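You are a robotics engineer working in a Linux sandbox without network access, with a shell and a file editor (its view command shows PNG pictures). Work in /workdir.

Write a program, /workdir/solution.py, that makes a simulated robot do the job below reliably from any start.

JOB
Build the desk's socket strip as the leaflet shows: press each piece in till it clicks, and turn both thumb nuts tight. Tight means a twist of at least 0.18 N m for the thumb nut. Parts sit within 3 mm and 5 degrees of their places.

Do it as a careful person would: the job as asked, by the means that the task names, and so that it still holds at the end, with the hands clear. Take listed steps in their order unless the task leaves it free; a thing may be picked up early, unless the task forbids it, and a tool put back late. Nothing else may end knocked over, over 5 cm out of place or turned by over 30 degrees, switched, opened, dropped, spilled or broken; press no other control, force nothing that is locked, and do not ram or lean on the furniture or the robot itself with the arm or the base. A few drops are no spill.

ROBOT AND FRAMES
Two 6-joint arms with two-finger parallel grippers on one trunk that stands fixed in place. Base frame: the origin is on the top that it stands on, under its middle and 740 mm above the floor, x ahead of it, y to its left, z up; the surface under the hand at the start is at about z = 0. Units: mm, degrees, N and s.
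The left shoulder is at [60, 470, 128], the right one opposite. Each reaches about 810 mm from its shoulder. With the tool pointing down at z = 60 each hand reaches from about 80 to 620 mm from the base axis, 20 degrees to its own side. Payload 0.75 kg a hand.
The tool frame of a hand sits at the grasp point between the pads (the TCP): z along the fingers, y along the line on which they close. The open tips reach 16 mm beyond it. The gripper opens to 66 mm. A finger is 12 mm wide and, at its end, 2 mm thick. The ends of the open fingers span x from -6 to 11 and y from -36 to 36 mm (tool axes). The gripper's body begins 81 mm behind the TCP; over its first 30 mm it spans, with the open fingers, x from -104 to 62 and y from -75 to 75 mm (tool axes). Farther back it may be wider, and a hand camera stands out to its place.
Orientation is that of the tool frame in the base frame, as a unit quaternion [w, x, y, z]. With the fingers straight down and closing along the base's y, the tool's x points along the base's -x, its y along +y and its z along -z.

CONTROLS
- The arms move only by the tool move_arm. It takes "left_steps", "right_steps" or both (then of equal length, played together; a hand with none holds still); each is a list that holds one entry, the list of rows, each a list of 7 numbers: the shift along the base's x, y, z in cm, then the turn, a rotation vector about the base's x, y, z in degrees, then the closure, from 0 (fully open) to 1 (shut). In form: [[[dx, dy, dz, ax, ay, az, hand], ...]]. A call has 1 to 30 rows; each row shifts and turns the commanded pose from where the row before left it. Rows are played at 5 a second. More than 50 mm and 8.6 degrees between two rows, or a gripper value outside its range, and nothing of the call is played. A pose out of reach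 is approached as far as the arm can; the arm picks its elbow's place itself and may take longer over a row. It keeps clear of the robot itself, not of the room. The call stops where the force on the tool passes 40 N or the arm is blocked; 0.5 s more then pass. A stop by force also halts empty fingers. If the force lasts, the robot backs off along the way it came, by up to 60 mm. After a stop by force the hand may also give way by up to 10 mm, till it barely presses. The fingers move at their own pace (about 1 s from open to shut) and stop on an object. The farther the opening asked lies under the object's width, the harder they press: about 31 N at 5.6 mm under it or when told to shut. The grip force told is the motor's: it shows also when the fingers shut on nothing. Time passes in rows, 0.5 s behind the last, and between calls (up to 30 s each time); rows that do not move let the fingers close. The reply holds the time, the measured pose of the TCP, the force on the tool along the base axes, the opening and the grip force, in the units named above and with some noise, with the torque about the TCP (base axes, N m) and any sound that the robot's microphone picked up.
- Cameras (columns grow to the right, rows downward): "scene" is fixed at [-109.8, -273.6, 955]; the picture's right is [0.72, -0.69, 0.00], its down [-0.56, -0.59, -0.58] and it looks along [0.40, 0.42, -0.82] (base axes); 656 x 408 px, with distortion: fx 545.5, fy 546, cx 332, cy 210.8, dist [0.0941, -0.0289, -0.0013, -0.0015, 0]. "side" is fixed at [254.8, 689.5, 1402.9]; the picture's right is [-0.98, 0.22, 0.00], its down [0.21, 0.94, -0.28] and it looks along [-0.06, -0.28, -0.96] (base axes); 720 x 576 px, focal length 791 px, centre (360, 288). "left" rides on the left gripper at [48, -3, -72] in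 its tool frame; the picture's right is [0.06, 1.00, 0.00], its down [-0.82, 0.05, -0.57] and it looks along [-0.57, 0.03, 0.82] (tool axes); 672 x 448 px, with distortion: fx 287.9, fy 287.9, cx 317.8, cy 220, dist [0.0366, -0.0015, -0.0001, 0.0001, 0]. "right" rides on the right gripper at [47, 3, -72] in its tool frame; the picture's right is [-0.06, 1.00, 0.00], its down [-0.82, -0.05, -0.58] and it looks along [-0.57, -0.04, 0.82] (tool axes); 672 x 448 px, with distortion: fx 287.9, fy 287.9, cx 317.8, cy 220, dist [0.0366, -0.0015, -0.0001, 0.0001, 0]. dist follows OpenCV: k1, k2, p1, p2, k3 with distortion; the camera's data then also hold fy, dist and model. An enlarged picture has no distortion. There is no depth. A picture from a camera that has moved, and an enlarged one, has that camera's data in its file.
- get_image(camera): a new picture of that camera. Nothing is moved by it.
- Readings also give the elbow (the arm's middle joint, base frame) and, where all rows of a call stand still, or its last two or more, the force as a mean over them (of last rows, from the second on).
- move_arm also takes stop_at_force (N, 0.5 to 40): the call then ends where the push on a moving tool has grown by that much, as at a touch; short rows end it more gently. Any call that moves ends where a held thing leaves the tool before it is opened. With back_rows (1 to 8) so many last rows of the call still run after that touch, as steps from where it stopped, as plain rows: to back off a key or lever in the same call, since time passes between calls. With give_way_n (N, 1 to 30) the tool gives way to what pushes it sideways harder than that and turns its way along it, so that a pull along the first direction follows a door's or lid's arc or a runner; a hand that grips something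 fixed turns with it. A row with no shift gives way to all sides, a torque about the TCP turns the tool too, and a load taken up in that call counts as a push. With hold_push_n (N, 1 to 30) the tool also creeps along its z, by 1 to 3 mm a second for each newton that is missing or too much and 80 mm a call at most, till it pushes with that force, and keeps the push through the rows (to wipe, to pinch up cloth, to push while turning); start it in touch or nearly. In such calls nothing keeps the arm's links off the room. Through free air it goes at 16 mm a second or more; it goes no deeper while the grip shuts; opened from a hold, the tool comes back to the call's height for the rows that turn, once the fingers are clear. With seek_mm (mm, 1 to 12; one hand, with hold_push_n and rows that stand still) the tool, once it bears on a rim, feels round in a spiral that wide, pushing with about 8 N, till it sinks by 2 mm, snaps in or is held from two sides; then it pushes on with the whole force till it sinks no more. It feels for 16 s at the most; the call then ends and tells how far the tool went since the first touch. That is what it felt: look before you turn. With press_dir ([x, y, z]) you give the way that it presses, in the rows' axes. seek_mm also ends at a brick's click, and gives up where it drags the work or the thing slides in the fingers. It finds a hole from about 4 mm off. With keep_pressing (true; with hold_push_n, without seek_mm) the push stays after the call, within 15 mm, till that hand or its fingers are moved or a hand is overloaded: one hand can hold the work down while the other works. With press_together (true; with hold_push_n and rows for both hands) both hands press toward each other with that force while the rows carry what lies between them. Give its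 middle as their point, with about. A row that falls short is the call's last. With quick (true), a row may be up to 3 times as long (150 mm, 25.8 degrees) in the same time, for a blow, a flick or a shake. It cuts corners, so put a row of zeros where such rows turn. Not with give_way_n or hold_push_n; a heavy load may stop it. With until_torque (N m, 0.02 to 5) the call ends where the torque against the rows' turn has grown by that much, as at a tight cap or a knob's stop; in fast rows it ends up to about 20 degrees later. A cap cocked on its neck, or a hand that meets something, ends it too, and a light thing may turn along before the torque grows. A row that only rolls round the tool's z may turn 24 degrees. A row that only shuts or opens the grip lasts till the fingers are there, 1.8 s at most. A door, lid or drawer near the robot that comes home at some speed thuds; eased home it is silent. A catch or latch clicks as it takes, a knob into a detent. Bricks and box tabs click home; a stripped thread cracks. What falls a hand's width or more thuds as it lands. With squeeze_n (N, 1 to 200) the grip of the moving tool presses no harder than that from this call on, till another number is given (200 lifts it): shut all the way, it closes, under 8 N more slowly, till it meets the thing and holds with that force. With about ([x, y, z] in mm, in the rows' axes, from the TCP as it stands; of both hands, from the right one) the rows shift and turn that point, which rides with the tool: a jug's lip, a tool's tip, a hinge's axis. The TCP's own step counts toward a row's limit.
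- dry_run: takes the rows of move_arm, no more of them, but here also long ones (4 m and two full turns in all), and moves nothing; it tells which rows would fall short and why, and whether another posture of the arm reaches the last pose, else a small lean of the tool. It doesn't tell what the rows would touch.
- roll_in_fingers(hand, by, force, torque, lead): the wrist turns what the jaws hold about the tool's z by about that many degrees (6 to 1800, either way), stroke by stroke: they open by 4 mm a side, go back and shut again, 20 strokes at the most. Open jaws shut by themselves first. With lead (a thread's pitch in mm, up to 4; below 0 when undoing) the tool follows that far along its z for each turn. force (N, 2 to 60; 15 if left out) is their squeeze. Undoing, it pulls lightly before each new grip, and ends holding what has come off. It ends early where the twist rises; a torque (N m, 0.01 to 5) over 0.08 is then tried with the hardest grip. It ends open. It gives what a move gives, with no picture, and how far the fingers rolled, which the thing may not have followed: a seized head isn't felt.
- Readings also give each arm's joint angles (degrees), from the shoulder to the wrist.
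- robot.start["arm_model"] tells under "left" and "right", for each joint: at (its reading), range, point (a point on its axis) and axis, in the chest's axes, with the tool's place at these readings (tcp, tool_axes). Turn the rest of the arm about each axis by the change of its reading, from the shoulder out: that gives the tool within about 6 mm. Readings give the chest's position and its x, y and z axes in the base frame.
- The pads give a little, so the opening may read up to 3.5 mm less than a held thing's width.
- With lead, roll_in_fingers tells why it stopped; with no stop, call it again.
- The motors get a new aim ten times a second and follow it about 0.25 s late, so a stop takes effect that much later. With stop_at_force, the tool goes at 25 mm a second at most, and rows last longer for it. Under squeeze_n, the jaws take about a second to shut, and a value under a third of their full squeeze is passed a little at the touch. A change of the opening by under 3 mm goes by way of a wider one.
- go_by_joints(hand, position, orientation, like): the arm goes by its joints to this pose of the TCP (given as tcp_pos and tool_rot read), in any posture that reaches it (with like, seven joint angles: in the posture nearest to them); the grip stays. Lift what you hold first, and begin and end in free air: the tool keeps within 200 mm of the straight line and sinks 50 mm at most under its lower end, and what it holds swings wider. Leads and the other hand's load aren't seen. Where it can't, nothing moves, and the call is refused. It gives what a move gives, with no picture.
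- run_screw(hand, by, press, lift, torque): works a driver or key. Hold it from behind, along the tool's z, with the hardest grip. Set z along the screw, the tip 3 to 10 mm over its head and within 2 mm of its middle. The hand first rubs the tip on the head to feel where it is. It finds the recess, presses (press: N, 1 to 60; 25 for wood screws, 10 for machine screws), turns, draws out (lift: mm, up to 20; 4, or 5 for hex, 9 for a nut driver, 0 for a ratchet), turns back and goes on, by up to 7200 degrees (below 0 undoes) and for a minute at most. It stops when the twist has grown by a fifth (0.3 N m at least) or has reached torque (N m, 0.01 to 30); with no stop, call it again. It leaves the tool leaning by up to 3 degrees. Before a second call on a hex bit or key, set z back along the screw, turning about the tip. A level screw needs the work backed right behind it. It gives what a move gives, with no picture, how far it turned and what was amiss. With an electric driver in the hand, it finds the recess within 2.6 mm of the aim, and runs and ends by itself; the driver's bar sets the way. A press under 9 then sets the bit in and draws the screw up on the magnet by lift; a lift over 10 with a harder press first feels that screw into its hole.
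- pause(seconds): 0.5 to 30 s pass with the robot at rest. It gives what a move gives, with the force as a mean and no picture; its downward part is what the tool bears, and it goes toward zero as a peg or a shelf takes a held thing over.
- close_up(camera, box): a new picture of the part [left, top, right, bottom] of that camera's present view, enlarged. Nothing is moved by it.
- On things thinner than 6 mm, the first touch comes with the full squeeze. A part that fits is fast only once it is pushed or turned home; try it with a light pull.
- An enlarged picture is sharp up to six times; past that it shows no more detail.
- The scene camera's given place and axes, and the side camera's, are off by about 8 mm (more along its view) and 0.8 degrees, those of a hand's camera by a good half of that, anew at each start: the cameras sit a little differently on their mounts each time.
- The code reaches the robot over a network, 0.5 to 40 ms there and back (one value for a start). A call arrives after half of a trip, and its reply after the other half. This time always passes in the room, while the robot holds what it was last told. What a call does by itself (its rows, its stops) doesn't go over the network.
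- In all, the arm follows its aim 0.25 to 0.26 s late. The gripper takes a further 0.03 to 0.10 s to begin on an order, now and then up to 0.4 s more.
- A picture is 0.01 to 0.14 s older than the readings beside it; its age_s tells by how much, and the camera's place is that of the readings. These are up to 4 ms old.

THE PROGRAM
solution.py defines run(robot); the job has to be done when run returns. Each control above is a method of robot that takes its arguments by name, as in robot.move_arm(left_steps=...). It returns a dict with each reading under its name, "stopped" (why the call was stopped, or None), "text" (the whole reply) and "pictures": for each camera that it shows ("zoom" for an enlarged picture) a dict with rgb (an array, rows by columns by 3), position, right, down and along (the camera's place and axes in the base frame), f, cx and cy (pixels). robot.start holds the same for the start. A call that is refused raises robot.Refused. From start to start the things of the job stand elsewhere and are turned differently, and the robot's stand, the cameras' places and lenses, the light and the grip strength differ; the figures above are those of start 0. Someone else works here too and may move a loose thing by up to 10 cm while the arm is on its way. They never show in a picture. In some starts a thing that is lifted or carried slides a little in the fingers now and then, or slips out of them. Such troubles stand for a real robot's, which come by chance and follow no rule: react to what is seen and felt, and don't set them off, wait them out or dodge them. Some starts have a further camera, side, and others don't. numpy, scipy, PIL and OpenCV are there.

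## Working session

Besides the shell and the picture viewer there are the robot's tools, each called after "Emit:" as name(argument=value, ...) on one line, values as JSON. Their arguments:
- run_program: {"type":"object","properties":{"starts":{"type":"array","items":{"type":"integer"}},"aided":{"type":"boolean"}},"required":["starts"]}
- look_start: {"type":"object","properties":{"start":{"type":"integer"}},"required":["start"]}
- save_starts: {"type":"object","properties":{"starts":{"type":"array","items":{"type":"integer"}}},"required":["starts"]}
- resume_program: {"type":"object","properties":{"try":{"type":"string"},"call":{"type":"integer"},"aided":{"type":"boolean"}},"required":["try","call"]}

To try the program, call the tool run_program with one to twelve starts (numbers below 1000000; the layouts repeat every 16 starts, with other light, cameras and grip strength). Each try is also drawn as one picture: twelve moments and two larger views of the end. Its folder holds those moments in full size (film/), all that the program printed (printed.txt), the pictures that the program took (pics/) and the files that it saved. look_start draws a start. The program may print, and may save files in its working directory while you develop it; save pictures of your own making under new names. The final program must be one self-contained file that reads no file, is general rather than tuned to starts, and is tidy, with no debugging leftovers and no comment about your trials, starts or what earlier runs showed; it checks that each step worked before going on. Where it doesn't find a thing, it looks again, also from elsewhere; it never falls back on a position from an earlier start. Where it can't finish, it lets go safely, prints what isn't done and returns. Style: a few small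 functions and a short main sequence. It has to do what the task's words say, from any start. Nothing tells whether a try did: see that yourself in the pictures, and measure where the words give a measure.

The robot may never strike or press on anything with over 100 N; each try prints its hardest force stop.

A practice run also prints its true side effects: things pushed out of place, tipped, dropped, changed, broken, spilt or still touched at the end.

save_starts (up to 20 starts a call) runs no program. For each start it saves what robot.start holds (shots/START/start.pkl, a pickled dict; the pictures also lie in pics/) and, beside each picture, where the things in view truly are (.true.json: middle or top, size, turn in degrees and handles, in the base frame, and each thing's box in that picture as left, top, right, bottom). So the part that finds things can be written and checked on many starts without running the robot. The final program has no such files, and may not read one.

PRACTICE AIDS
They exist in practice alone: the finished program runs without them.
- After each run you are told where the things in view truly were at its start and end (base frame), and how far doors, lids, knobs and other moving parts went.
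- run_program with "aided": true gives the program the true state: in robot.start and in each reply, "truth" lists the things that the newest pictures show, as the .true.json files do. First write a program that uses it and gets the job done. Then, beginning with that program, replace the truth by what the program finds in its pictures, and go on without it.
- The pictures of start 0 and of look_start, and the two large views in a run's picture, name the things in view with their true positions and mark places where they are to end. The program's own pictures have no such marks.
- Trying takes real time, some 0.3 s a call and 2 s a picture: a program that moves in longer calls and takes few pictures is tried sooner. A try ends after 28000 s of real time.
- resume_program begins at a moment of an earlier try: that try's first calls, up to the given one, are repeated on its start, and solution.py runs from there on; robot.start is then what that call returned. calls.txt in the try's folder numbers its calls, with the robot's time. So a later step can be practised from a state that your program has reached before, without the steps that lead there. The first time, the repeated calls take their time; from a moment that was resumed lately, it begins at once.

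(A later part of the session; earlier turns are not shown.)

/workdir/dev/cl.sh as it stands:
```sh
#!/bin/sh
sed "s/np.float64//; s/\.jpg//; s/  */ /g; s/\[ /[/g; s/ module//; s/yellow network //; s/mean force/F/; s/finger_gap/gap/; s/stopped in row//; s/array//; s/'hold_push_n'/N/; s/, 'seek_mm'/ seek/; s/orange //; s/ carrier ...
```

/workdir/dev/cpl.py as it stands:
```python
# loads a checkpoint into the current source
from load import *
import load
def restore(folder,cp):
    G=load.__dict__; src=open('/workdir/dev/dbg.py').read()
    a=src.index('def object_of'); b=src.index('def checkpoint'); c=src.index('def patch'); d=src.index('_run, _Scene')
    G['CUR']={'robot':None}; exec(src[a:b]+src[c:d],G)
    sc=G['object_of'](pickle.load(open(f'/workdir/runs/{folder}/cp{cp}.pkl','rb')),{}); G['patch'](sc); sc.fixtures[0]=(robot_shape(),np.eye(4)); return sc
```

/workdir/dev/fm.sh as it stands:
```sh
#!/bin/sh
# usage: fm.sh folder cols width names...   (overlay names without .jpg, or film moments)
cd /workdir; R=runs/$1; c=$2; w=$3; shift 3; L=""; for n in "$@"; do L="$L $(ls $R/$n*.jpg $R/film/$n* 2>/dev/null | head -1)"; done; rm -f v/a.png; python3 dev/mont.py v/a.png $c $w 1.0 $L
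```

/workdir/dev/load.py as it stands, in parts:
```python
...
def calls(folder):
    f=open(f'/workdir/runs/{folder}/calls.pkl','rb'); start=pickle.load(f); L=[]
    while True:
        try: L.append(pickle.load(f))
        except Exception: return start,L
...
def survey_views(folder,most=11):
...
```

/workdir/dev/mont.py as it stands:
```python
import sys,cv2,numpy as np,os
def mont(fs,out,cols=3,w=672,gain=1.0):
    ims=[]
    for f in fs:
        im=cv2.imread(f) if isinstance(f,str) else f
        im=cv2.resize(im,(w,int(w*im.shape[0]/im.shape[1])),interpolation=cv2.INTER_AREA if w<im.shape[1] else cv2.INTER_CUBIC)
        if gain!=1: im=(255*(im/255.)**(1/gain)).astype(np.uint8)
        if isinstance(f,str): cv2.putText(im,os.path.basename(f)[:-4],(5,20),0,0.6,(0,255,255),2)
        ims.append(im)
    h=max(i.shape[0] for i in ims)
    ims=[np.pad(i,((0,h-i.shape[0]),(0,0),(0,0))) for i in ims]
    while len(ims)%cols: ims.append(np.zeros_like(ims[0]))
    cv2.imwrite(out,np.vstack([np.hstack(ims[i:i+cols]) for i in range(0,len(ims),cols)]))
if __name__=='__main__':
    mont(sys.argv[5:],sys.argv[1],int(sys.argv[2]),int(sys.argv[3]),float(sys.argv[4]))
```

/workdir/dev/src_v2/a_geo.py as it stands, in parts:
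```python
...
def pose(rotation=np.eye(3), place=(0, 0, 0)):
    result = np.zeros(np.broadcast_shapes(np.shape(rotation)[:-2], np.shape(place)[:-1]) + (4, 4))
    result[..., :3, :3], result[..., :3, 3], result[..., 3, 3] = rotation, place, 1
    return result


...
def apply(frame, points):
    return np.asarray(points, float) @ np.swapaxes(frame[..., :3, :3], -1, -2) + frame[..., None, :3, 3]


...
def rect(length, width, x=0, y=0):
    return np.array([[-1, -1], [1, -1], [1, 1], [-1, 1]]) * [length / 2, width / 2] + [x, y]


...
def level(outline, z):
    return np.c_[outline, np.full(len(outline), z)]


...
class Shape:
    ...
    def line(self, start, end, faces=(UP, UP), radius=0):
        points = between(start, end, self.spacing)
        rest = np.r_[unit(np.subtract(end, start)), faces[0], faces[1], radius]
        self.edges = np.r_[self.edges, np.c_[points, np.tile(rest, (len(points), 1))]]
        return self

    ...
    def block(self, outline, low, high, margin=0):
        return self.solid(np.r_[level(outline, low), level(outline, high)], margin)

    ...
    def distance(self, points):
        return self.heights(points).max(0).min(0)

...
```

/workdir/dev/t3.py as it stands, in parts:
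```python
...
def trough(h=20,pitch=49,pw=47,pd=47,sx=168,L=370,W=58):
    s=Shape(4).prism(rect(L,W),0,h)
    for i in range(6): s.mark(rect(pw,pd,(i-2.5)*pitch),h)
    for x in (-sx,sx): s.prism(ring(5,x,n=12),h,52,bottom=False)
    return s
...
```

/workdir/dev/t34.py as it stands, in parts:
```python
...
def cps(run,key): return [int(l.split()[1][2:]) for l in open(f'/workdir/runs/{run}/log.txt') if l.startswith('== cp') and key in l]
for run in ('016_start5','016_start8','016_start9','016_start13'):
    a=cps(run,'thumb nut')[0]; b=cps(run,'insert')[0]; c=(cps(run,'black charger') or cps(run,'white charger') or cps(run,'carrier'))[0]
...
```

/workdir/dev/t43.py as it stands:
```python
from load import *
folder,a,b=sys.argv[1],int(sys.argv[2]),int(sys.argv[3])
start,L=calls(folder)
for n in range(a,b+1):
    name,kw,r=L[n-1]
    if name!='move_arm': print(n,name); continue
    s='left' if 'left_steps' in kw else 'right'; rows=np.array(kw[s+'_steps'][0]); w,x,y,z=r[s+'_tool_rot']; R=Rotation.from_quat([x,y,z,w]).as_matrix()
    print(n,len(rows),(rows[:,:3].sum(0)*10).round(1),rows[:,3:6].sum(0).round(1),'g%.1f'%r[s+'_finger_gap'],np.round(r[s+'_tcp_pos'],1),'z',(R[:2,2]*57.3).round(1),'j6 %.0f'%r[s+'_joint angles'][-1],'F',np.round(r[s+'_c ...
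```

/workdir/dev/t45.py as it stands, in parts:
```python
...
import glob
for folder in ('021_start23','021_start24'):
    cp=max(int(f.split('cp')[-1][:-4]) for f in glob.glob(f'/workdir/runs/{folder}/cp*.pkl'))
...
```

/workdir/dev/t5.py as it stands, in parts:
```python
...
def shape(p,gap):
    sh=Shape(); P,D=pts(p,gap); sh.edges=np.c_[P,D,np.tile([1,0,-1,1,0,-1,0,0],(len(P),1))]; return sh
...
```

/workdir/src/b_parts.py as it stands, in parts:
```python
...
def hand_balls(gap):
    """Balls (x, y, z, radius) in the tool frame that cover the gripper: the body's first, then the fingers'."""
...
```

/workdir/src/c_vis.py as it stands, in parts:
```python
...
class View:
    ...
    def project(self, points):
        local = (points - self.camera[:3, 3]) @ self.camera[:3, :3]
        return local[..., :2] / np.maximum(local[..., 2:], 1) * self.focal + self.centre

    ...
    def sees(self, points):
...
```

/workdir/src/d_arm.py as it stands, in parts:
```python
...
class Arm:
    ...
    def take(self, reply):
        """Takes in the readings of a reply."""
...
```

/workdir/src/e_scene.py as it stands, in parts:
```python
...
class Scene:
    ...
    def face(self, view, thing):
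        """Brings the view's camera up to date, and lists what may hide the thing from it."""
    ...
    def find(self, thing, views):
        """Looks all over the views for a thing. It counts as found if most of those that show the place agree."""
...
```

View /workdir/v/a.png

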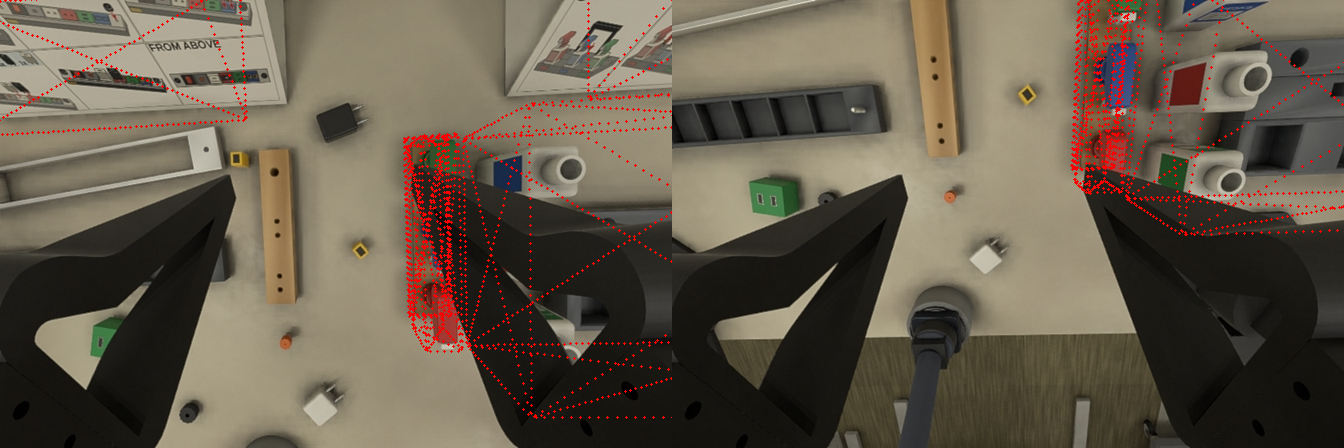

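```bash
cd /workdir; cat > dev/t47.py <<'E'
from load import *
rows=[]
for folder in ['021_start16','021_start17','021_start18','021_start19','004_start4','021_start21','016_start6','021_start23','021_start24','016_start9','021_start26','021_start27','016_start12','016_start13','021_start31']:
    try:
        start,L=calls(folder); sc,V=survey_views(folder); sc.find(sc.block,V); b=sc.block.pose[:3,3]
    except Exception as e: print(folder,repr(e)); continue
    G=np.stack(np.meshgrid(b[1]+np.arange(650,-650,-2.),b[0]+np.arange(260,110,-2.))[::-1],-1); pts=level(G.reshape(-1,2),0)
    out=np.zeros((len(pts),3),np.uint8); best=np.full(len(pts),1e9)
    for v in V:
        sc.face(v,None); v.blockers=v.blockers[-1:]; ok=v.sees(pts); d=norm(pts-v.camera[:3,3],axis=1); ok&=d<best; u=v.project(pts[ok]).astype(int); out[ok]=v.rgb[u[:,1],u[:,0],::-1]; best[ok]=d[ok]
    im=out.reshape(*G.shape[:2],3).copy()
    for y in (38,462,-425): cv2.line(im,(int((650-y)/2),40),(int((650-y)/2),75),(0,0,255),1)
    cv2.line(im,(0,53),(650,53),(0,0,255),1); cv2.putText(im,f'{folder[9:]} {b[0]:.0f},{b[1]:.0f}',(380,68),0,.45,(255,0,0),1); rows.append(im)
rows+=[rows[0]*0]*(len(rows)%2); n=len(rows)//2
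cv2.imwrite('/workdir/v/a.png',np.hstack([np.vstack(rows[:n]),np.vstack(rows[n:])]))
E
cd dev; python3 t47.py
```

```text
004_start4 FileNotFoundError(2, 'No such file or directory')
```

View /workdir/v/a.png

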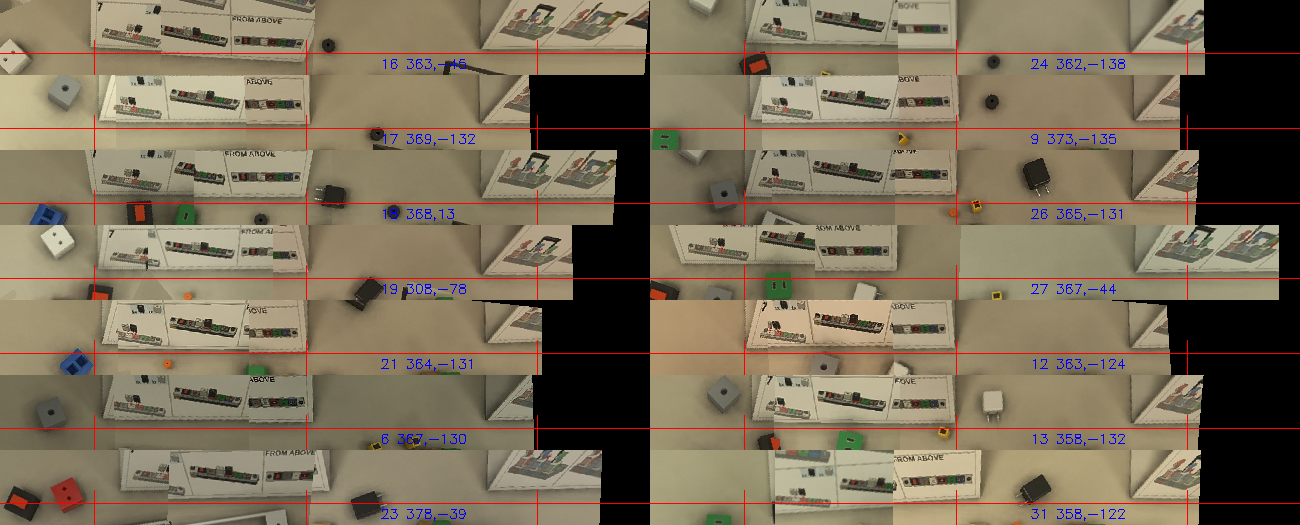

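```bash
cd /workdir; grep -B9 -A8 "trough is not" runs/021_start17/log.txt | dev/cl.sh 130; echo; grep -B22 -A3 "sits', 'red" runs/021_start23/log.txt | head -30 | dev/cl.sh 150; grep -B9 "did not go in" runs/021_start23/log.txt | dev/cl.sh 150; cd dev; python3 t43.py 021_start27 1050 1062 | ./cl.sh 150
```

```text
 f772_188 white charger s0.74 c0.90 sh1.00 m3.6 [-4.2 6.9 4.1 -0.3 -0.1 -0.3]
 f772_189 white charger s0.48 c0.88 sh1.00 m1.1 [-11 4.8 -0.4 -0.1 0.4 -3.3]
 f774_190 white charger s0.58 c0.62 sh1.00 m1.6 [0.2 0.6 0.5 -0.6 -0.1 -0.1]
 f774_191 white charger s0.58 c0.67 sh1.00 m0.2 [5.6 2.8 -3.9 0.6 -0.6 1.1]
 -> [('right', 'width', (37), 'gap', 36, 'lean', 30)]
== cp778 cpu=135 white charger
 f779_192 white charger s0.71 c0.95 sh1.00 m4.5 [0.9 -1.1 0.3 0.5 0.5 0.6]
 line_up #779 t=1175.2 right
 f782_193 white charger s0.72 c0.66 sh1.00 m3.4 [-1.7 0.5 -0.1 0.2 -2.5 0.4]
!! #782 Trouble('the trough is not where it was')
 recover #782 t=1183.1 right
== cp784 cpu=136 white charger
 search #784 t=1186.1 trough [309.8 79.1 14.4] yaw -93 tilt 0 MISSING
 find trough [308.2 78.2 14.5] yaw -93 tilt 0
== cp791 cpu=141 white charger
 f793_194 white charger s0.73 c0.78 sh1.00 m4.3 [-1.9 -0.3 -0.3 0.5 0.8 0 ]
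 put_back #793 t=1215.9 right
 #796 {N: 3} t: 1231.6 | F: [0, 0.49, 2.77] | gap: 36

 f166_54 trough s0.82 c0.58 sh0.28 m6.1 [0 -0.2 0.2 0.2 0 -0 ]
 -> (([0.7, -0.8, 7 , 0.4, -3.1, 0.2]), 'clicks', 3)
== cp168 cpu=56 red socket
 push_home #168 t=281.6 red socket [317.6 209.5 32.2] yaw 92 tilt 3
 f170_55 trough s0.85 c0.96 sh0.30 m9.2 [0.4 0.1 0.7 0.1 0.2 -0 ]
 #182 {N: 8} t: 296.4 | F: [5.94, -6.44, 10.39] | gap: 36
 #184 {N: 24} t: 302.4 | F: [-2, -2.47, 21.64] | gap: 34.2
 push_home #186 t=306.5 red socket [317.6 209.5 32.2] yaw 92 tilt 3
 f188_56 trough s0.85 c0.96 sh0.31 m9.6 [0 0.1 0 0 0.1 0 ]
 #194 {N: 8} t: 316.5 | F: [-4.01, 1.29, 9.58] | gap: 34.6
 #196 {N: 30} t: 322.6 | F: [-5.92, 4.77, 28.78] | gap: 35
 push_home #198 t=326.7 white socket ?
 f200_57 trough s0.84 c0.76 sh0.53 m9.7 [-0.1 0.6 0.3 0.1 -0 -0 ]
 #204 {N: 8} t: 335.5 | F: [-1.27, 1.96, 10.6] | gap: 34.7
 #206 {N: 30} t: 339.3 | F: [-5.42, 5.46, 18.44] | gap: 34.5 |  4: the force on the tool passed its limit at 46 N
 push_home #208 t=343.4 grey fuse ?
 f210_58 trough s0.65 c0.82 sh0.74 m7.2 [-2.3 -0.5 1.5 -0.1 1.1 -0.1]
 #215 {N: 8} t: 355.9 | F: [-1.61, 1.11, 10.49] | gap: 35
 #217 {N: 30} t: 360 | F: [-6.34, 4.32, 19.59] | gap: 34.9 |  4: the force on the tool passed its limit at 49 N
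 height_in_seat #219 t=364.1 red socket [317.6 209.5 32.2] yaw 92 tilt 3
 f220_59 trough s0.68 c0.82 sh0.75 m8.5 [-0.7 0.1 0.3 -0.1 0.2 -0.1]
 f220_60 red socket s0.42 c0.92 sh0.70 m1.2 [-0 -0.3 5.4 0.9 -0.3 -0.1]
 -> ('sits', 'red socket', inf, ([0.7, -0.6, 6.9, 0.4, -3.1, 0.2]))
 recover #220 t=364.1 left
== cp222 cpu=59 red socket
 search #222 t=367.1 red socket [317.6 209.5 32.2] yaw 92 tilt 3 MISSING
--
 f233_67 red socket s0.77 c0.94 sh0.87 m4.9 [0.4 -0.3 -1.6 0.2 -1.2 0.3]
 f233_68 red socket s0.95 c0.94 sh0.84 m6.1 [0.4 -0.3 -1.6 0.2 -1.3 0.3]
 f233_69 red socket s0.95 c0.94 sh0.84 m6.1 [0.4 -0.3 -1.6 0.2 -1.3 0.3]
 f401_124 thumb nut s0.65 c0.97 sh1.00 m3.5 [-0.3 0 -0 0 -0.2 -0.1]
 f401_125 trough s0.68 c0.49 sh0.31 m4.5 [-1 -0.3 0.1 -0 0.7 0.1]
 f414_126 thumb nut s0.67 c0.97 sh1.00 m3.7 [0.3 0.2 -0.5 0.5 -0.2 -0.2]
 f414_127 trough s0.73 c0.53 sh0.30 m6 [-0.2 -0.2 -0.1 -0.1 0.2 -0 ]
 -> (([-0.5, 0.3, 10.3, 0.1, 0.1, -0.1]), 'lean', 2)
 press_in #424 t=641.2 left
 #432 {N: 5} t: 649.9 | F: [1.66, -6.79, 5.76] | gap: 25.1
 f434_128 thumb nut s0.63 c1.00 sh1.00 m2.7 [-2.1 -1.5 4.6 7.6 -10.7 0.4]
 f434_129 trough s0.70 c0.49 sh0.24 m4.5 [0.1 -0.3 0 -0 0 0 ]
!! #434 Trouble('the thumb nut did not go in')
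1050 30 [-88.8 43.1 16.2] [16.3 89 -85.3] g50.9 [172.3 248.8 132.7] z [-15.8 -9.6] j6 -71 F [0 0 -1] T [-0.03 -0.09 0.02] 
1051 14 [-1.4 -19.5 -74.5] [-16 0 -15.3] g50.9 [173.5 226.3 67.9] z [-18.9 -21 ] j6 -110 F [1 0 2] T [0.04 0.03 -0.06] 
1052 close_up
1053 5 [-0.8 2.2 -42.2] [-1 -0.5 -0.9] g50.9 [172.4 227.1 26.5] z [-19.2 -21.4] j6 -120 F [0 0 2] T [0.04 0.06 -0.05] 
1054 close_up
1055 1 [-0.1 1.2 -4 ] [-0.7 0.2 0.1] g50.9 [172.4 227.3 24.8] z [-19.3 -22.4] j6 -124 F [-3 2 9] T [-0.15 -0.64 0.17] 
1056 1 [-0.1 1.1 -4 ] [0.9 0.5 0.9] g50.9 [173 227.3 24.2] z [-19 -22.4] j6 -124 F [-5 5 15] T [-0.36 -1.36 0.39] 
1057 1 [-0.7 1.1 -4 ] [0.9 0.7 0.9] g50.9 [173.3 227.5 23.6] z [-19.1 -22.4] j6 -124 F [-9 8 24] T [-0.56 -2.34 0.55] 
1058 1 [-1 0.9 -2.5] [0.7 0.7 0.8] g50.9 [173.6 227.3 23.4] z [-18.9 -22.4] j6 -124 F [-12 10 29] T [-0.72 -2.98 0.73] 
1059 1 [-1.3 1.1 0 ] [0.8 0.8 0.7] g50.9 [173.3 227.3 23.3] z [-19 -22.5] j6 -124 F [-12 10 34] T [-0.82 -3.65 0.77] 
1060 1 [-1 1.1 0 ] [0.8 0.7 0.6] g50.9 [172.3 227.6 23.6] z [-19.3 -22.3] j6 -123 F [-11 7 36] T [-0.58 -3.7 0.37] 
1061 1 [-0 0.7 0 ] [0.6 0.3 0.5] g50.9 [172.3 227.7 24.1] z [-19.3 -22.1] j6 -123 F [-2 4 8] T [-0.24 -0.87 0.34] 
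1062 2 [0 0 0.] [0 0 0.] g50.9 [172.3 227.6 24.2] z [-19.2 -22 ] j6 -123 F [-2 2 5] T [-0.22 -0.61 0.29] 
```

```bash
cd /workdir; dev/fm.sh 021_start17 2 500 f782_193 f793_194; cp v/a.png v/b.png; dev/fm.sh 021_start19 3 400 $(awk '/^== cp.*black charger/{n++} n>=1' runs/021_start19/log.txt | grep -A6 press_in | grep -o "f[0-9]*_[0-9]*" | head -3); python3 -c "
import cv2,numpy as np
a=cv2.imread('v/a.png');b=cv2.imread('v/b.png');w=max(a.shape[1],b.shape[1]);cv2.imwrite('v/a.png',np.vstack([np.pad(x,((0,0),(0,w-x.shape[1]),(0,0))) for x in (b,a)]))"; awk '/^== cp.*black charger/{n++} n>=1' runs/021_start19/log.txt | grep -A22 press_in | dev/cl.sh 150; cd dev; python3 - <<'E'
from cpl import *
sc=restore('021_start27',1063); arm=sc.arms[0]; start,L=calls('021_start27'); arm.take(L[1055][2]); T=arm.tool; b=hand_balls(51); p=apply(T,b[:,:3]); d=sc.trough.shape.distance(apply(inv(sc.trough.pose),p))-b[:,3]
for i in np.argsort(d)[:4]: print(b[i],p[i],d[i])
print(apply(inv(T),apply(sc.trough.pose@sc.parts[12].seat,level(rect(37,24),28))))
E
```

```text
 press_in #856 t=1398.9 left
 #860 {N: 5} t: 1404.6 | F: [0.65, 0.99, 4.51] | gap: 35.8
 #862 {N: 15 seek: 3} t: 1410.2 | F: [0.43, 2.67, 8.13] | gap: 35.8 | went: [0.2, -0.6, -7.5] |  13: sank
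 f864_231 black charger s0.77 c0.39 sh0.75 m2.8 [-0.2 0.1 0.2 0.5 0.2 0.1]
 f864_232 black charger s0.80 c0.96 sh0.82 m5.3 [29.9 -4.2 -9.3 -10.7 -75.1 -1.3]
 f864_233 trough s0.65 c0.68 sh0.43 m7.1 [0.2 0.2 0.2 -0.1 0.5 -0.1]
 -> (([0.5, 15.7, 1.3, 29.2, 0.6, -0.5]), 'clicks', 8)
== cp866 cpu=183 black charger
 push_home #866 t=1417.1 black charger [224.9 123.2 57.8] yaw 82 tilt 29
 f868_234 trough s0.70 c0.70 sh0.41 m7.8 [0.7 -1.9 1.3 -0.7 -0.2 -0.5]
 #872 t: 1428.6 | gap: 12.2 | heard: snap
 #873 {N: 8} t: 1432.2 | F: [-2.24, 1.24, 9.34] | gap: 12.2
 #875 {N: 24} t: 1438.2 | F: [-4.2, 6.03, 23.88] | gap: 12.4
 height_in_seat #877 t=1442.3 black charger [224.9 123.2 57.8] yaw 82 tilt 29
 f878_235 trough s0.71 c0.70 sh0.42 m8.4 [0.2 0 0.2 -0 -0.1 -0.1]
 f878_236 black charger s0.86 c0.38 sh0.68 m3 [0.1 -1.3 -3.8 0.7 0.5 -0.5]
 -> ('sits', 'black charger', inf, ([0.4, 15.8, 1.2, 29.2, 0.7, -0.3]))
END 879 1448
[ 20.3  51.2 -39.    2.2] [234.33 217.95  49.58] 6.925358581542969
[   0.   36. -100.   26.] [231.18 238.74 112.21] 7.50238037109375
[   0.   54. -100.   26.] [244.42 226.54 112.55] 7.875373840332031
[ 52.   0. -84.  17.] [230.27 289.74  71.54] 8.095714569091797
[[ 13.11 107.53 -68.02]
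 [ 35.87  81.83 -81.83]
 [ 21.27  64.57 -73.78]
 [ -1.49  90.27 -59.97]]
```

View /workdir/v/a.png

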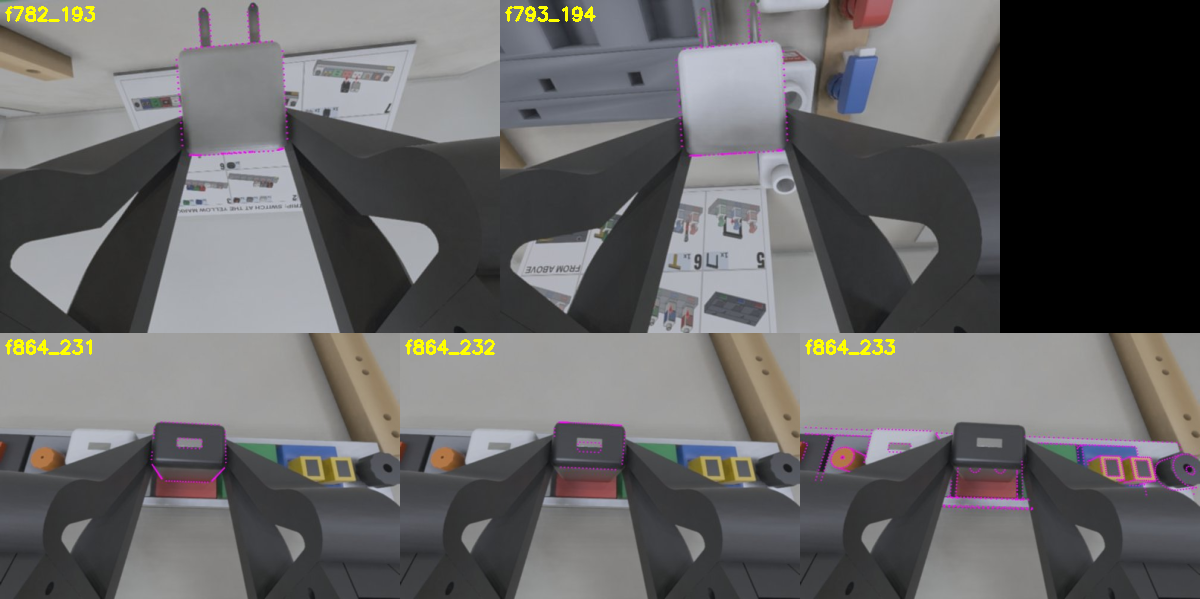

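```bash
cd /workdir && wc -l src/* && cat src/a_geo.py src/b_parts.py
```

```text
  167 src/a_geo.py
  195 src/b_parts.py
  195 src/c_vis.py
  184 src/d_arm.py
  237 src/e_scene.py
  105 src/f_plan.py
   67 src/g_look.py
   95 src/h_grasp.py
  311 src/i_work.py
 1556 total
"""Builds the desk's socket strip with two arms and their hand cameras.

Lengths are in mm and angles in degrees. A pose is a 4x4 matrix; a step between two poses is
six numbers, a shift and a rotation vector, both along the axes that the poses are given in.
"""
from functools import lru_cache

import cv2
import numpy as np
from numpy.linalg import inv, norm
from scipy.spatial import ConvexHull
from scipy.spatial.transform import Rotation

UP = np.array([0.0, 0.0, 1.0])


# ---------------------------------------------------------------- geometry

def pose(rotation=np.eye(3), place=(0, 0, 0)):
    result = np.zeros(np.broadcast_shapes(np.shape(rotation)[:-2], np.shape(place)[:-1]) + (4, 4))
    result[..., :3, :3], result[..., :3, 3], result[..., 3, 3] = rotation, place, 1
    return result


def shift(x=0, y=0, z=0):
    return pose(place=(x, y, z))


def turn(axis, angle):
    """The rotation about "x", "y" or "z"; an array of angles gives an array of poses."""
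    i, j = {"x": (1, 2), "y": (2, 0), "z": (0, 1)}[axis]
    result = np.zeros(np.shape(angle) + (4, 4)) + np.eye(4)
    result[..., i, i] = result[..., j, j] = np.cos(np.radians(angle))
    result[..., j, i] = np.sin(np.radians(angle))
    result[..., i, j] = -result[..., j, i]
    return result


def nudge(start, step):
    rotation = cv2.Rodrigues(np.radians(np.array(step[3:], float)))[0]
    return pose(rotation @ start[:3, :3], start[:3, 3] + step[:3])


def step_to(goal, start):
    rotation = Rotation.from_matrix(goal[:3, :3] @ start[:3, :3].T)
    return np.r_[goal[:3, 3] - start[:3, 3], rotation.as_rotvec(degrees=True)]


def apply(frame, points):
    return np.asarray(points, float) @ np.swapaxes(frame[..., :3, :3], -1, -2) + frame[..., None, :3, 3]


def unit(vector):
    return vector / (norm(vector, axis=-1, keepdims=True) + 1e-12)


def tilt(frame):
    """How far the frame's z leans from the vertical."""
    return np.degrees(np.arccos(np.clip(frame[..., 2, 2], -1, 1)))


def spread(*deviations):
    return np.diag(np.square(deviations, dtype=float))


def rect(length, width, x=0, y=0):
    return np.array([[-1, -1], [1, -1], [1, 1], [-1, 1]]) * [length / 2, width / 2] + [x, y]


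def ring(diameter, x=0, y=0, corners=12):
    angles = np.arange(corners) * 2 * np.pi / corners
    radius = diameter / (1 + np.cos(np.pi / corners))
    return np.c_[np.cos(angles), np.sin(angles)] * radius + [x, y]


def level(outline, z):
    return np.c_[outline, np.full(len(outline), z)]


def between(start, end, spacing):
    count = max(1, round(norm(np.subtract(end, start)) / spacing))
    return start + np.outer((np.arange(count) + 0.5) / count, np.subtract(end, start))


class Shape:
    """Convex solids, with sample points on their edges and their coloured skin.

    A row of `edges` is a point, the edge's direction, the normals of the faces that meet there,
    and a radius: a rounded edge (radius over 0) shows only where it is part of the outline.
    """

    def __init__(self, spacing=3.0, repeats=0):
        self.spacing, self.repeats = spacing, repeats  # a pattern may repeat along x
        self.pieces, self.planes = [], np.zeros((0, 6, 4))
        self.edges, self.skin = np.zeros((0, 13)), np.zeros((0, 4))

    def line(self, start, end, faces=(UP, UP), radius=0):
        points = between(start, end, self.spacing)
        rest = np.r_[unit(np.subtract(end, start)), faces[0], faces[1], radius]
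        self.edges = np.r_[self.edges, np.c_[points, np.tile(rest, (len(points), 1))]]
        return self

    def mark(self, outline, z, facing=UP):
        corners = level(outline, z)
        for start, end in zip(corners, np.roll(corners, -1, 0)):
            self.line(start, end, (facing, facing))
        return self

    def solid(self, corners, margin=0):
        planes = np.unique(ConvexHull(corners).equations.round(4), axis=0) - [0, 0, 0, margin]
        return self._join(planes[None], [corners])

    def block(self, outline, low, high, margin=0):
        return self.solid(np.r_[level(outline, low), level(outline, high)], margin)

    def paint(self, points, colour):
        self.skin = np.r_[self.skin, np.c_[points, np.full(len(points), list(COLOURS).index(colour))]]
        return self

    def rim(self, outline, low, high, colour=None, radius=0):
        """The edges and side skin of a prism, grown by `radius` all round."""
        lows, highs = level(outline, low), level(outline, high)
        normals = unit(np.cross(np.roll(lows, -1, 0) - lows, UP))
        for i, normal in enumerate(normals):
            j = (i + 1) % len(outline)
            self.line(highs[i], highs[j], (normal, UP), radius).line(lows[i], lows[j], (normal, -UP), radius)
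            self.line(lows[j], highs[j], (normal, normals[j]), radius or 0.01 * (len(outline) > 4))
            for point in between(lows[i], lows[j], 3 * self.spacing) if colour else ():
                self.paint(between(point, point + UP * (high - low), 3 * self.spacing) + normal * radius, colour)
        return self

    def prism(self, outline, low, high, colour=None, radius=0):
        self.block(outline, low, high, 0.7 * radius).rim(outline, low, high, colour, radius)
        for share in (0.45, 0.8) if colour else ():
            inner = outline.mean(0) + share * (outline - outline.mean(0))
            for start, end in zip(inner, np.roll(inner, -1, 0)):
                points = between(start, end, 3 * self.spacing)
                self.paint(np.r_[level(points, high + radius), level(points, low - radius)], colour)
        return self

    def add(self, other, at=np.eye(4)):
        directions = (other.edges[:, 3:12].reshape(-1, 3) @ at[:3, :3].T).reshape(-1, 9)
        self.edges = np.r_[self.edges, np.c_[apply(at, other.edges[:, :3]), directions, other.edges[:, 12]]]
        self.skin = np.r_[self.skin, np.c_[apply(at, other.skin[:, :3]), other.skin[:, 3]]]
        return self._join(other.planes @ inv(at), [apply(at, piece) for piece in other.pieces])

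    def _join(self, planes, pieces):
        faces = max(planes.shape[1], self.planes.shape[1])
        padded = [np.pad(p, ((0, 0), (0, faces - p.shape[1]), (0, 0)), "edge") for p in (self.planes, planes)]
        self.planes, self.pieces = np.concatenate(padded), self.pieces + pieces
        self.corners = np.concatenate(self.pieces)
        self.radius = norm(self.corners, axis=1).max()
        return self

    def heights(self, points):
        """How far the points lie outside each face, as an array of faces by solids by points."""
        planes = np.swapaxes(self.planes, 0, 1).astype(np.float32)
        return planes[..., :3] @ points.astype(np.float32).T + planes[..., 3:]

    def distance(self, points):
        return self.heights(points).max(0).min(0)

    def hides(self, points, eye):
        near, far = self.heights(points) + 0.2, self.heights(eye[None]) + 0.2
        crossing = near / np.where(near == far, 1e-6, near - far)
        enter, leave = np.where(near > far, crossing, 0).max(0), np.where(near > far, 1, crossing).min(0)
        return (np.maximum(enter, 0) < np.minimum(leave, 1)).any(0)


# ---------------------------------------------------------------- what things look like

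# Ranges of brightness, red against green and yellow against blue, as logs relative to the table.
COLOURS = {
    "black": ((-1.9, -0.55), (-0.10, 0.04), (-0.24, 0.03)),
    "slate": ((-1.7, -0.45), (-0.12, 0.00), (-0.28, -0.04)),
    "grey": ((-1.0, -0.05), (-0.10, -0.01), (-0.22, -0.05)),
    "white": ((-0.45, 0.6), (-0.07, -0.01), (-0.16, -0.05)),
    "red": ((-1.4, -0.2), (0.45, 1.30), (0.20, 0.62)),
    "green": ((-1.4, -0.2), (-1.00, -0.25), (-0.05, 0.25)),
    "blue": ((-1.5, -0.2), (-0.90, -0.13), (-1.40, -0.40)),
    "yellow": ((-1.3, 0.1), (0.05, 0.26), (0.48, 1.90)),
    "orange": ((-1.1, 0.0), (0.34, 1.00), (0.42, 1.40)),
    "brass": ((-1.3, 0.6), (0.03, 0.30), (0.35, 1.60)),
    "wood": ((-0.8, 0.2), (0.14, 0.40), (0.25, 0.65)),
}
PITCH, STUD = 49, 168
TWIST = 0.3  # N m that a nut is turned to
PAD = np.array([4.0, 0.0, 11.0])  # the middle of the pads in the tool frame


def module(colour, *marks):
    shape = Shape(2.5).prism(rect(45, 45), -17, 17, colour)
    for outline in marks:
        shape.mark(outline, 17)
    return shape


def charger(colour, height):
    top = height / 2
    shape = Shape(2).prism(rect(32, 19), 21.5 - top, top - 2.5, colour, 2.5).mark(rect(12, 5), top)
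    for x in (-9.5, 9.5):
        shape.prism(rect(0.4, 0.4, x), 2 - top, 19 - top, radius=1.8)
    return shape


def trough_shape():
    shape = Shape(4, PITCH).prism(rect(369, 57.4), -10, 10, "slate").block(rect(340, 36), -14, -10)
    for pocket in range(6):
        shape.mark(rect(47, 47, (pocket - 2.5) * PITCH), 10)
    for x in (-STUD, STUD):
        shape.prism(rect(0.4, 0.4, x), 10, 36, radius=2.3)
    return shape


def frame_shape():
    shape = Shape(4).rim(rect(369, 57.2), -8, 8.2, "white")
    for side in (-1, 1):
        shape.block(rect(39, 57.2, side * 165), -8, 8).block(rect(291, 5.6, 0, side * 25.8), -8, 8)
        shape.mark(rect(291, 46), 8.2 * side, UP * side).mark(ring(7.4, side * STUD), 8.2)
        shape.paint(level(ring(26, side * 165), 8), "white")
        shape.paint(between([-146, side * 26, 8], [146, side * 26, 8], 12), "white")
    return shape


def block_shape():
    return Shape(4).prism(rect(210, 40), -12, 12, "wood")


@lru_cache(None)
def fingers(gap):
    """The two fingers in the tool frame."""
    shape = Shape(2)
    for side in (-1, 1):
        def section(back):
            width = [-0.7 - 0.44 * back, 9.3 + 0.2 * back]
            depth = [gap / 2 + 0.14 * back, gap / 2 + 1.5 + 0.44 * back]
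            return np.array([[x, side * y, 16 - back] for x in width for y in depth])

        tip, root = section(0), section(55)
        shape.solid(np.r_[tip, root, root - 25 * UP]).block(rect(52, 70, -10, side * (gap / 2 + 55)), -70, -36)
        facing = [np.array([1, 0, -1])] * 2
        shape.line(tip[0], tip[2], facing).line(tip[2], tip[3], facing)
        shape.line(tip[0], root[0], facing).line(tip[3], section(35)[3], facing)
    return shape


@lru_cache(None)
def hand_balls(gap):
    """Balls (x, y, z, radius) in the tool frame that cover the gripper: the body's first, then the fingers'."""
    balls = [(0, y, -100, 26) for y in range(-54, 55, 18)] + [(0, 0, z, 34) for z in (-135, -165, -200)]
    balls += [(52, 0, -84, 17), (40, 0, -108, 20), (-50, 0, -120, 26), (-86, -8, -118, 30), (-86, 8, -118, 30)]
    for back in (0, 3, 7, 12, 18, 25, 34, 44, 55, 68):
        wide = min(back, 55)
        for x in np.linspace(-0.7 - 0.44 * wide, 9.3 + 0.2 * wide, 4 + back // 16):
            for y in (gap / 2 + 0.14 * wide, gap / 2 + 1.5 + 0.44 * wide):
                balls += [(x, y, 16 - back, 0.04 * back), (x, -y, 16 - back, 0.04 * back)]
    return np.array(balls)


def furniture_shape():
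    """Room to keep out of, from the middle of the wooden block: the leaflets, the spray kit, the wall."""
    shape = Shape().block(rect(248, 56, -10, -210), -12, -2).block(rect(256, 42, -25, -208), -12, 56)
    shape.block(rect(290, 440, -35, -482), -12, 130)
    for right, left in ((38, 462), (-850, -425)):
        shape.solid(np.array([[x, y, z] for y in (right, left) for x, z in ((153, -12), (328, 258), (345, -12))]))
    return shape.block(rect(100, 2000, 490), -12, 900)


def unknown_room():
    """Where anything may stand, as long as the table has not been looked at."""
    shape = Shape().block(rect(800, 1400, 350), 0, 150)
    return shape.solid(np.array([[x, y, z] for y in (-900, 700) for x, z in ((450, 0), (640, 290), (900, 290), (900, 0))]))


def robot_shape():
    shape = Shape().block(ring(104), 0, 32).block(ring(68), 0, 90)
    shape.solid(np.r_[level(ring(46), 85), level(ring(46, -150), 585)], 6)
    for y in (-470, 470):
        shape.block(ring(200, 60, y), 0, 24).block(ring(130, 60, y), 0, 175)
    return shape


class Thing:
    """Something on the table. Its frame lies in its middle, with x along the trough once it is fitted."""

    def __init__(self, name, shape, colour, turns=2):
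        self.name, self.shape, self.colour, self.long = name, shape, colour, shape.radius > 100
        self.turns = turns  # how many turns about z leave it as it is
        self.rests = [np.eye(4)]  # how it can lie on the table, the usual way first
        self.pose, self.missing, self.tumbled, self.lights = None, True, False, []
        self.refuted = []  # places where a close look did not show it

    def lying(self, rest, x=0, y=0):
        return shift(x, y, -apply(rest, self.shape.corners)[:, 2].min()) @ rest

    def any_way(self):
        """Turns that cover the ways in which it may have landed. A long thing keeps its heading, roughly."""
        if self.long:
            return np.array([pose(self.pose[:3, :3]) @ turn("z", yaw) @ turn("y", pitch) @ turn("x", roll)
                             for yaw in np.arange(-20, 21, 2.5) for pitch in (0, -4, 4, -8, 8) for roll in (0, -20, 20)])
        return np.array([turn("z", bearing) @ turn("y", lean) @ turn("z", spin) for lean in range(0, 181, 18)
                         for bearing in np.linspace(0, 360, int(20 * np.sin(np.radians(lean))) + 1, endpoint=False)
                         for spin in range(0, 360 // self.turns, 18 if self.turns <= 4 else 30)])

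    def lookalikes(self):
        """The turns after which it looks much the same, beginning with none."""
        turns = [np.eye(4)] + [turn("z", 90)] * (self.turns == 2 and not self.long)
        return turns + [turn("x", 180) @ each for each in turns if self.tumbled and not self.long]


class Part(Thing):
    """A piece to be fitted at one of `seats` in the trough's frame, which it meets `entry` mm higher up.

    It is gripped across one of `widths` (along its y, along its x) at one of the heights `holds`,
    the best first, and the tool may lean by `lean` degrees when it is set in. A piece that clicks
    is pushed home with the fingertips `span` mm apart.
    """

    def __init__(self, name, shape, colour, seats, entry, widths, holds, span=0, turns=2, lean=25):
        super().__init__(name, shape, colour, turns)
        self.seats, self.entry, self.lean, self.span, self.clicks = seats, entry, lean, span, span > 0
        self.seat, self.fitted = None, False
        self.rests += [] if self.long else [turn("x", 90), turn("x", 180)] + [turn("y", 90)] * (turns == 2)
        self.twins = turn("z", np.arange(turns) * 360 / turns)
        grips = [(shift(z=hold) @ turn("z", angle), widths[angle // 90 % len(widths)], rank)
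                 for rank, hold in enumerate(holds) for angle in range(0, 360, 90 if turns <= 4 else 30)]
        height = np.ptp(shape.corners[:, 2])
        grips += [(shift(z=shape.corners[:, 2].max() - height / 2) @ turn("x", angle), height, 2) for angle in (90, -90)]
        grips = [(at @ turn("y", slant) @ pose(place=-PAD), width, rank) for at, width, rank in grips
                 for slant in range(0, 360, 10) if width < (60 if rank < 2 else 40)]
        self.grasps, self.widths, self.ranks = (np.array(column, float) for column in zip(*grips))


def job_parts():
    """The pieces in the leaflet's order."""
    def pocket(number, z, x=0):
        return shift((number - 2.5) * PITCH + x, 0, z)

    holes = ring(7.7, -9.5), ring(7.7, 9.5)
    modules = [("black switch", module("black").prism(rect(16, 28), 17, 21, "orange")),
               ("grey fuse", module("grey", ring(13))),
               ("white socket", module("white", *holes)),
               ("red socket", module("red", *holes)),
               ("green charging", module("green", rect(15, 7, 0, -9.25), rect(15, 7, 0, 9.25))),
               ("blue network", module("blue", rect(17, 19, -11), rect(17, 19, 11)))]
    parts = [Part(name + " module", shape, name.split()[0], [pocket(number, 11)], 16, [45], (8, 2), 35, 4 if "fuse" in name else 2)
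             for number, (name, shape) in enumerate(modules)]
    parts.append(Part("face frame", frame_shape(), "white", [shift(z=18)], 28, [58, 370], (1,)))
    nut = Shape(2).prism(ring(24.4, corners=20), -6, 8, "black").mark(ring(6.1), 8)
    nut.block(ring(14), -8, -6).mark(ring(14), -8, -UP).mark(ring(6.1), -8, -UP).paint(level(ring(10), -8), "brass")
    studs = [shift(x, 0, 34) for x in (-STUD, STUD)]
    parts += [Part("thumb nut", nut, "black", studs, 10, [26], (0,), 0, 12, 5) for _ in studs]
    insert = Shape(1.5).prism(rect(15, 17), -15, 15, "yellow").mark(rect(9.3, 12.4), 15)
    ports = [pocket(5, 27, x) for x in (-11, 11)]
    parts += [Part("yellow network insert", insert, "yellow", ports, 16, [17, 15], (11, 0), 12) for _ in ports]
    carrier = Shape(1.5).prism(ring(15), 0, 14, "orange").prism(ring(10), -15, 0).mark(ring(2, corners=6), 14)
    parts.append(Part("orange fuse carrier", carrier, "orange", [pocket(1, 28)], 15, [16], (10, 4), 6, 12))
    for number, colour, height in ((2, "white", 56), (3, "black", 66)):
        parts.append(Part(colour + " charger", charger(colour, height), colour, [pocket(number, 9 + height / 2)],
                          19, [24, 37], (height / 2 - 11, 9), 12, lean=60))
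        parts[-1].rests = [turn("x", 90), turn("y", 90), turn("x", 180)]
    return parts
```

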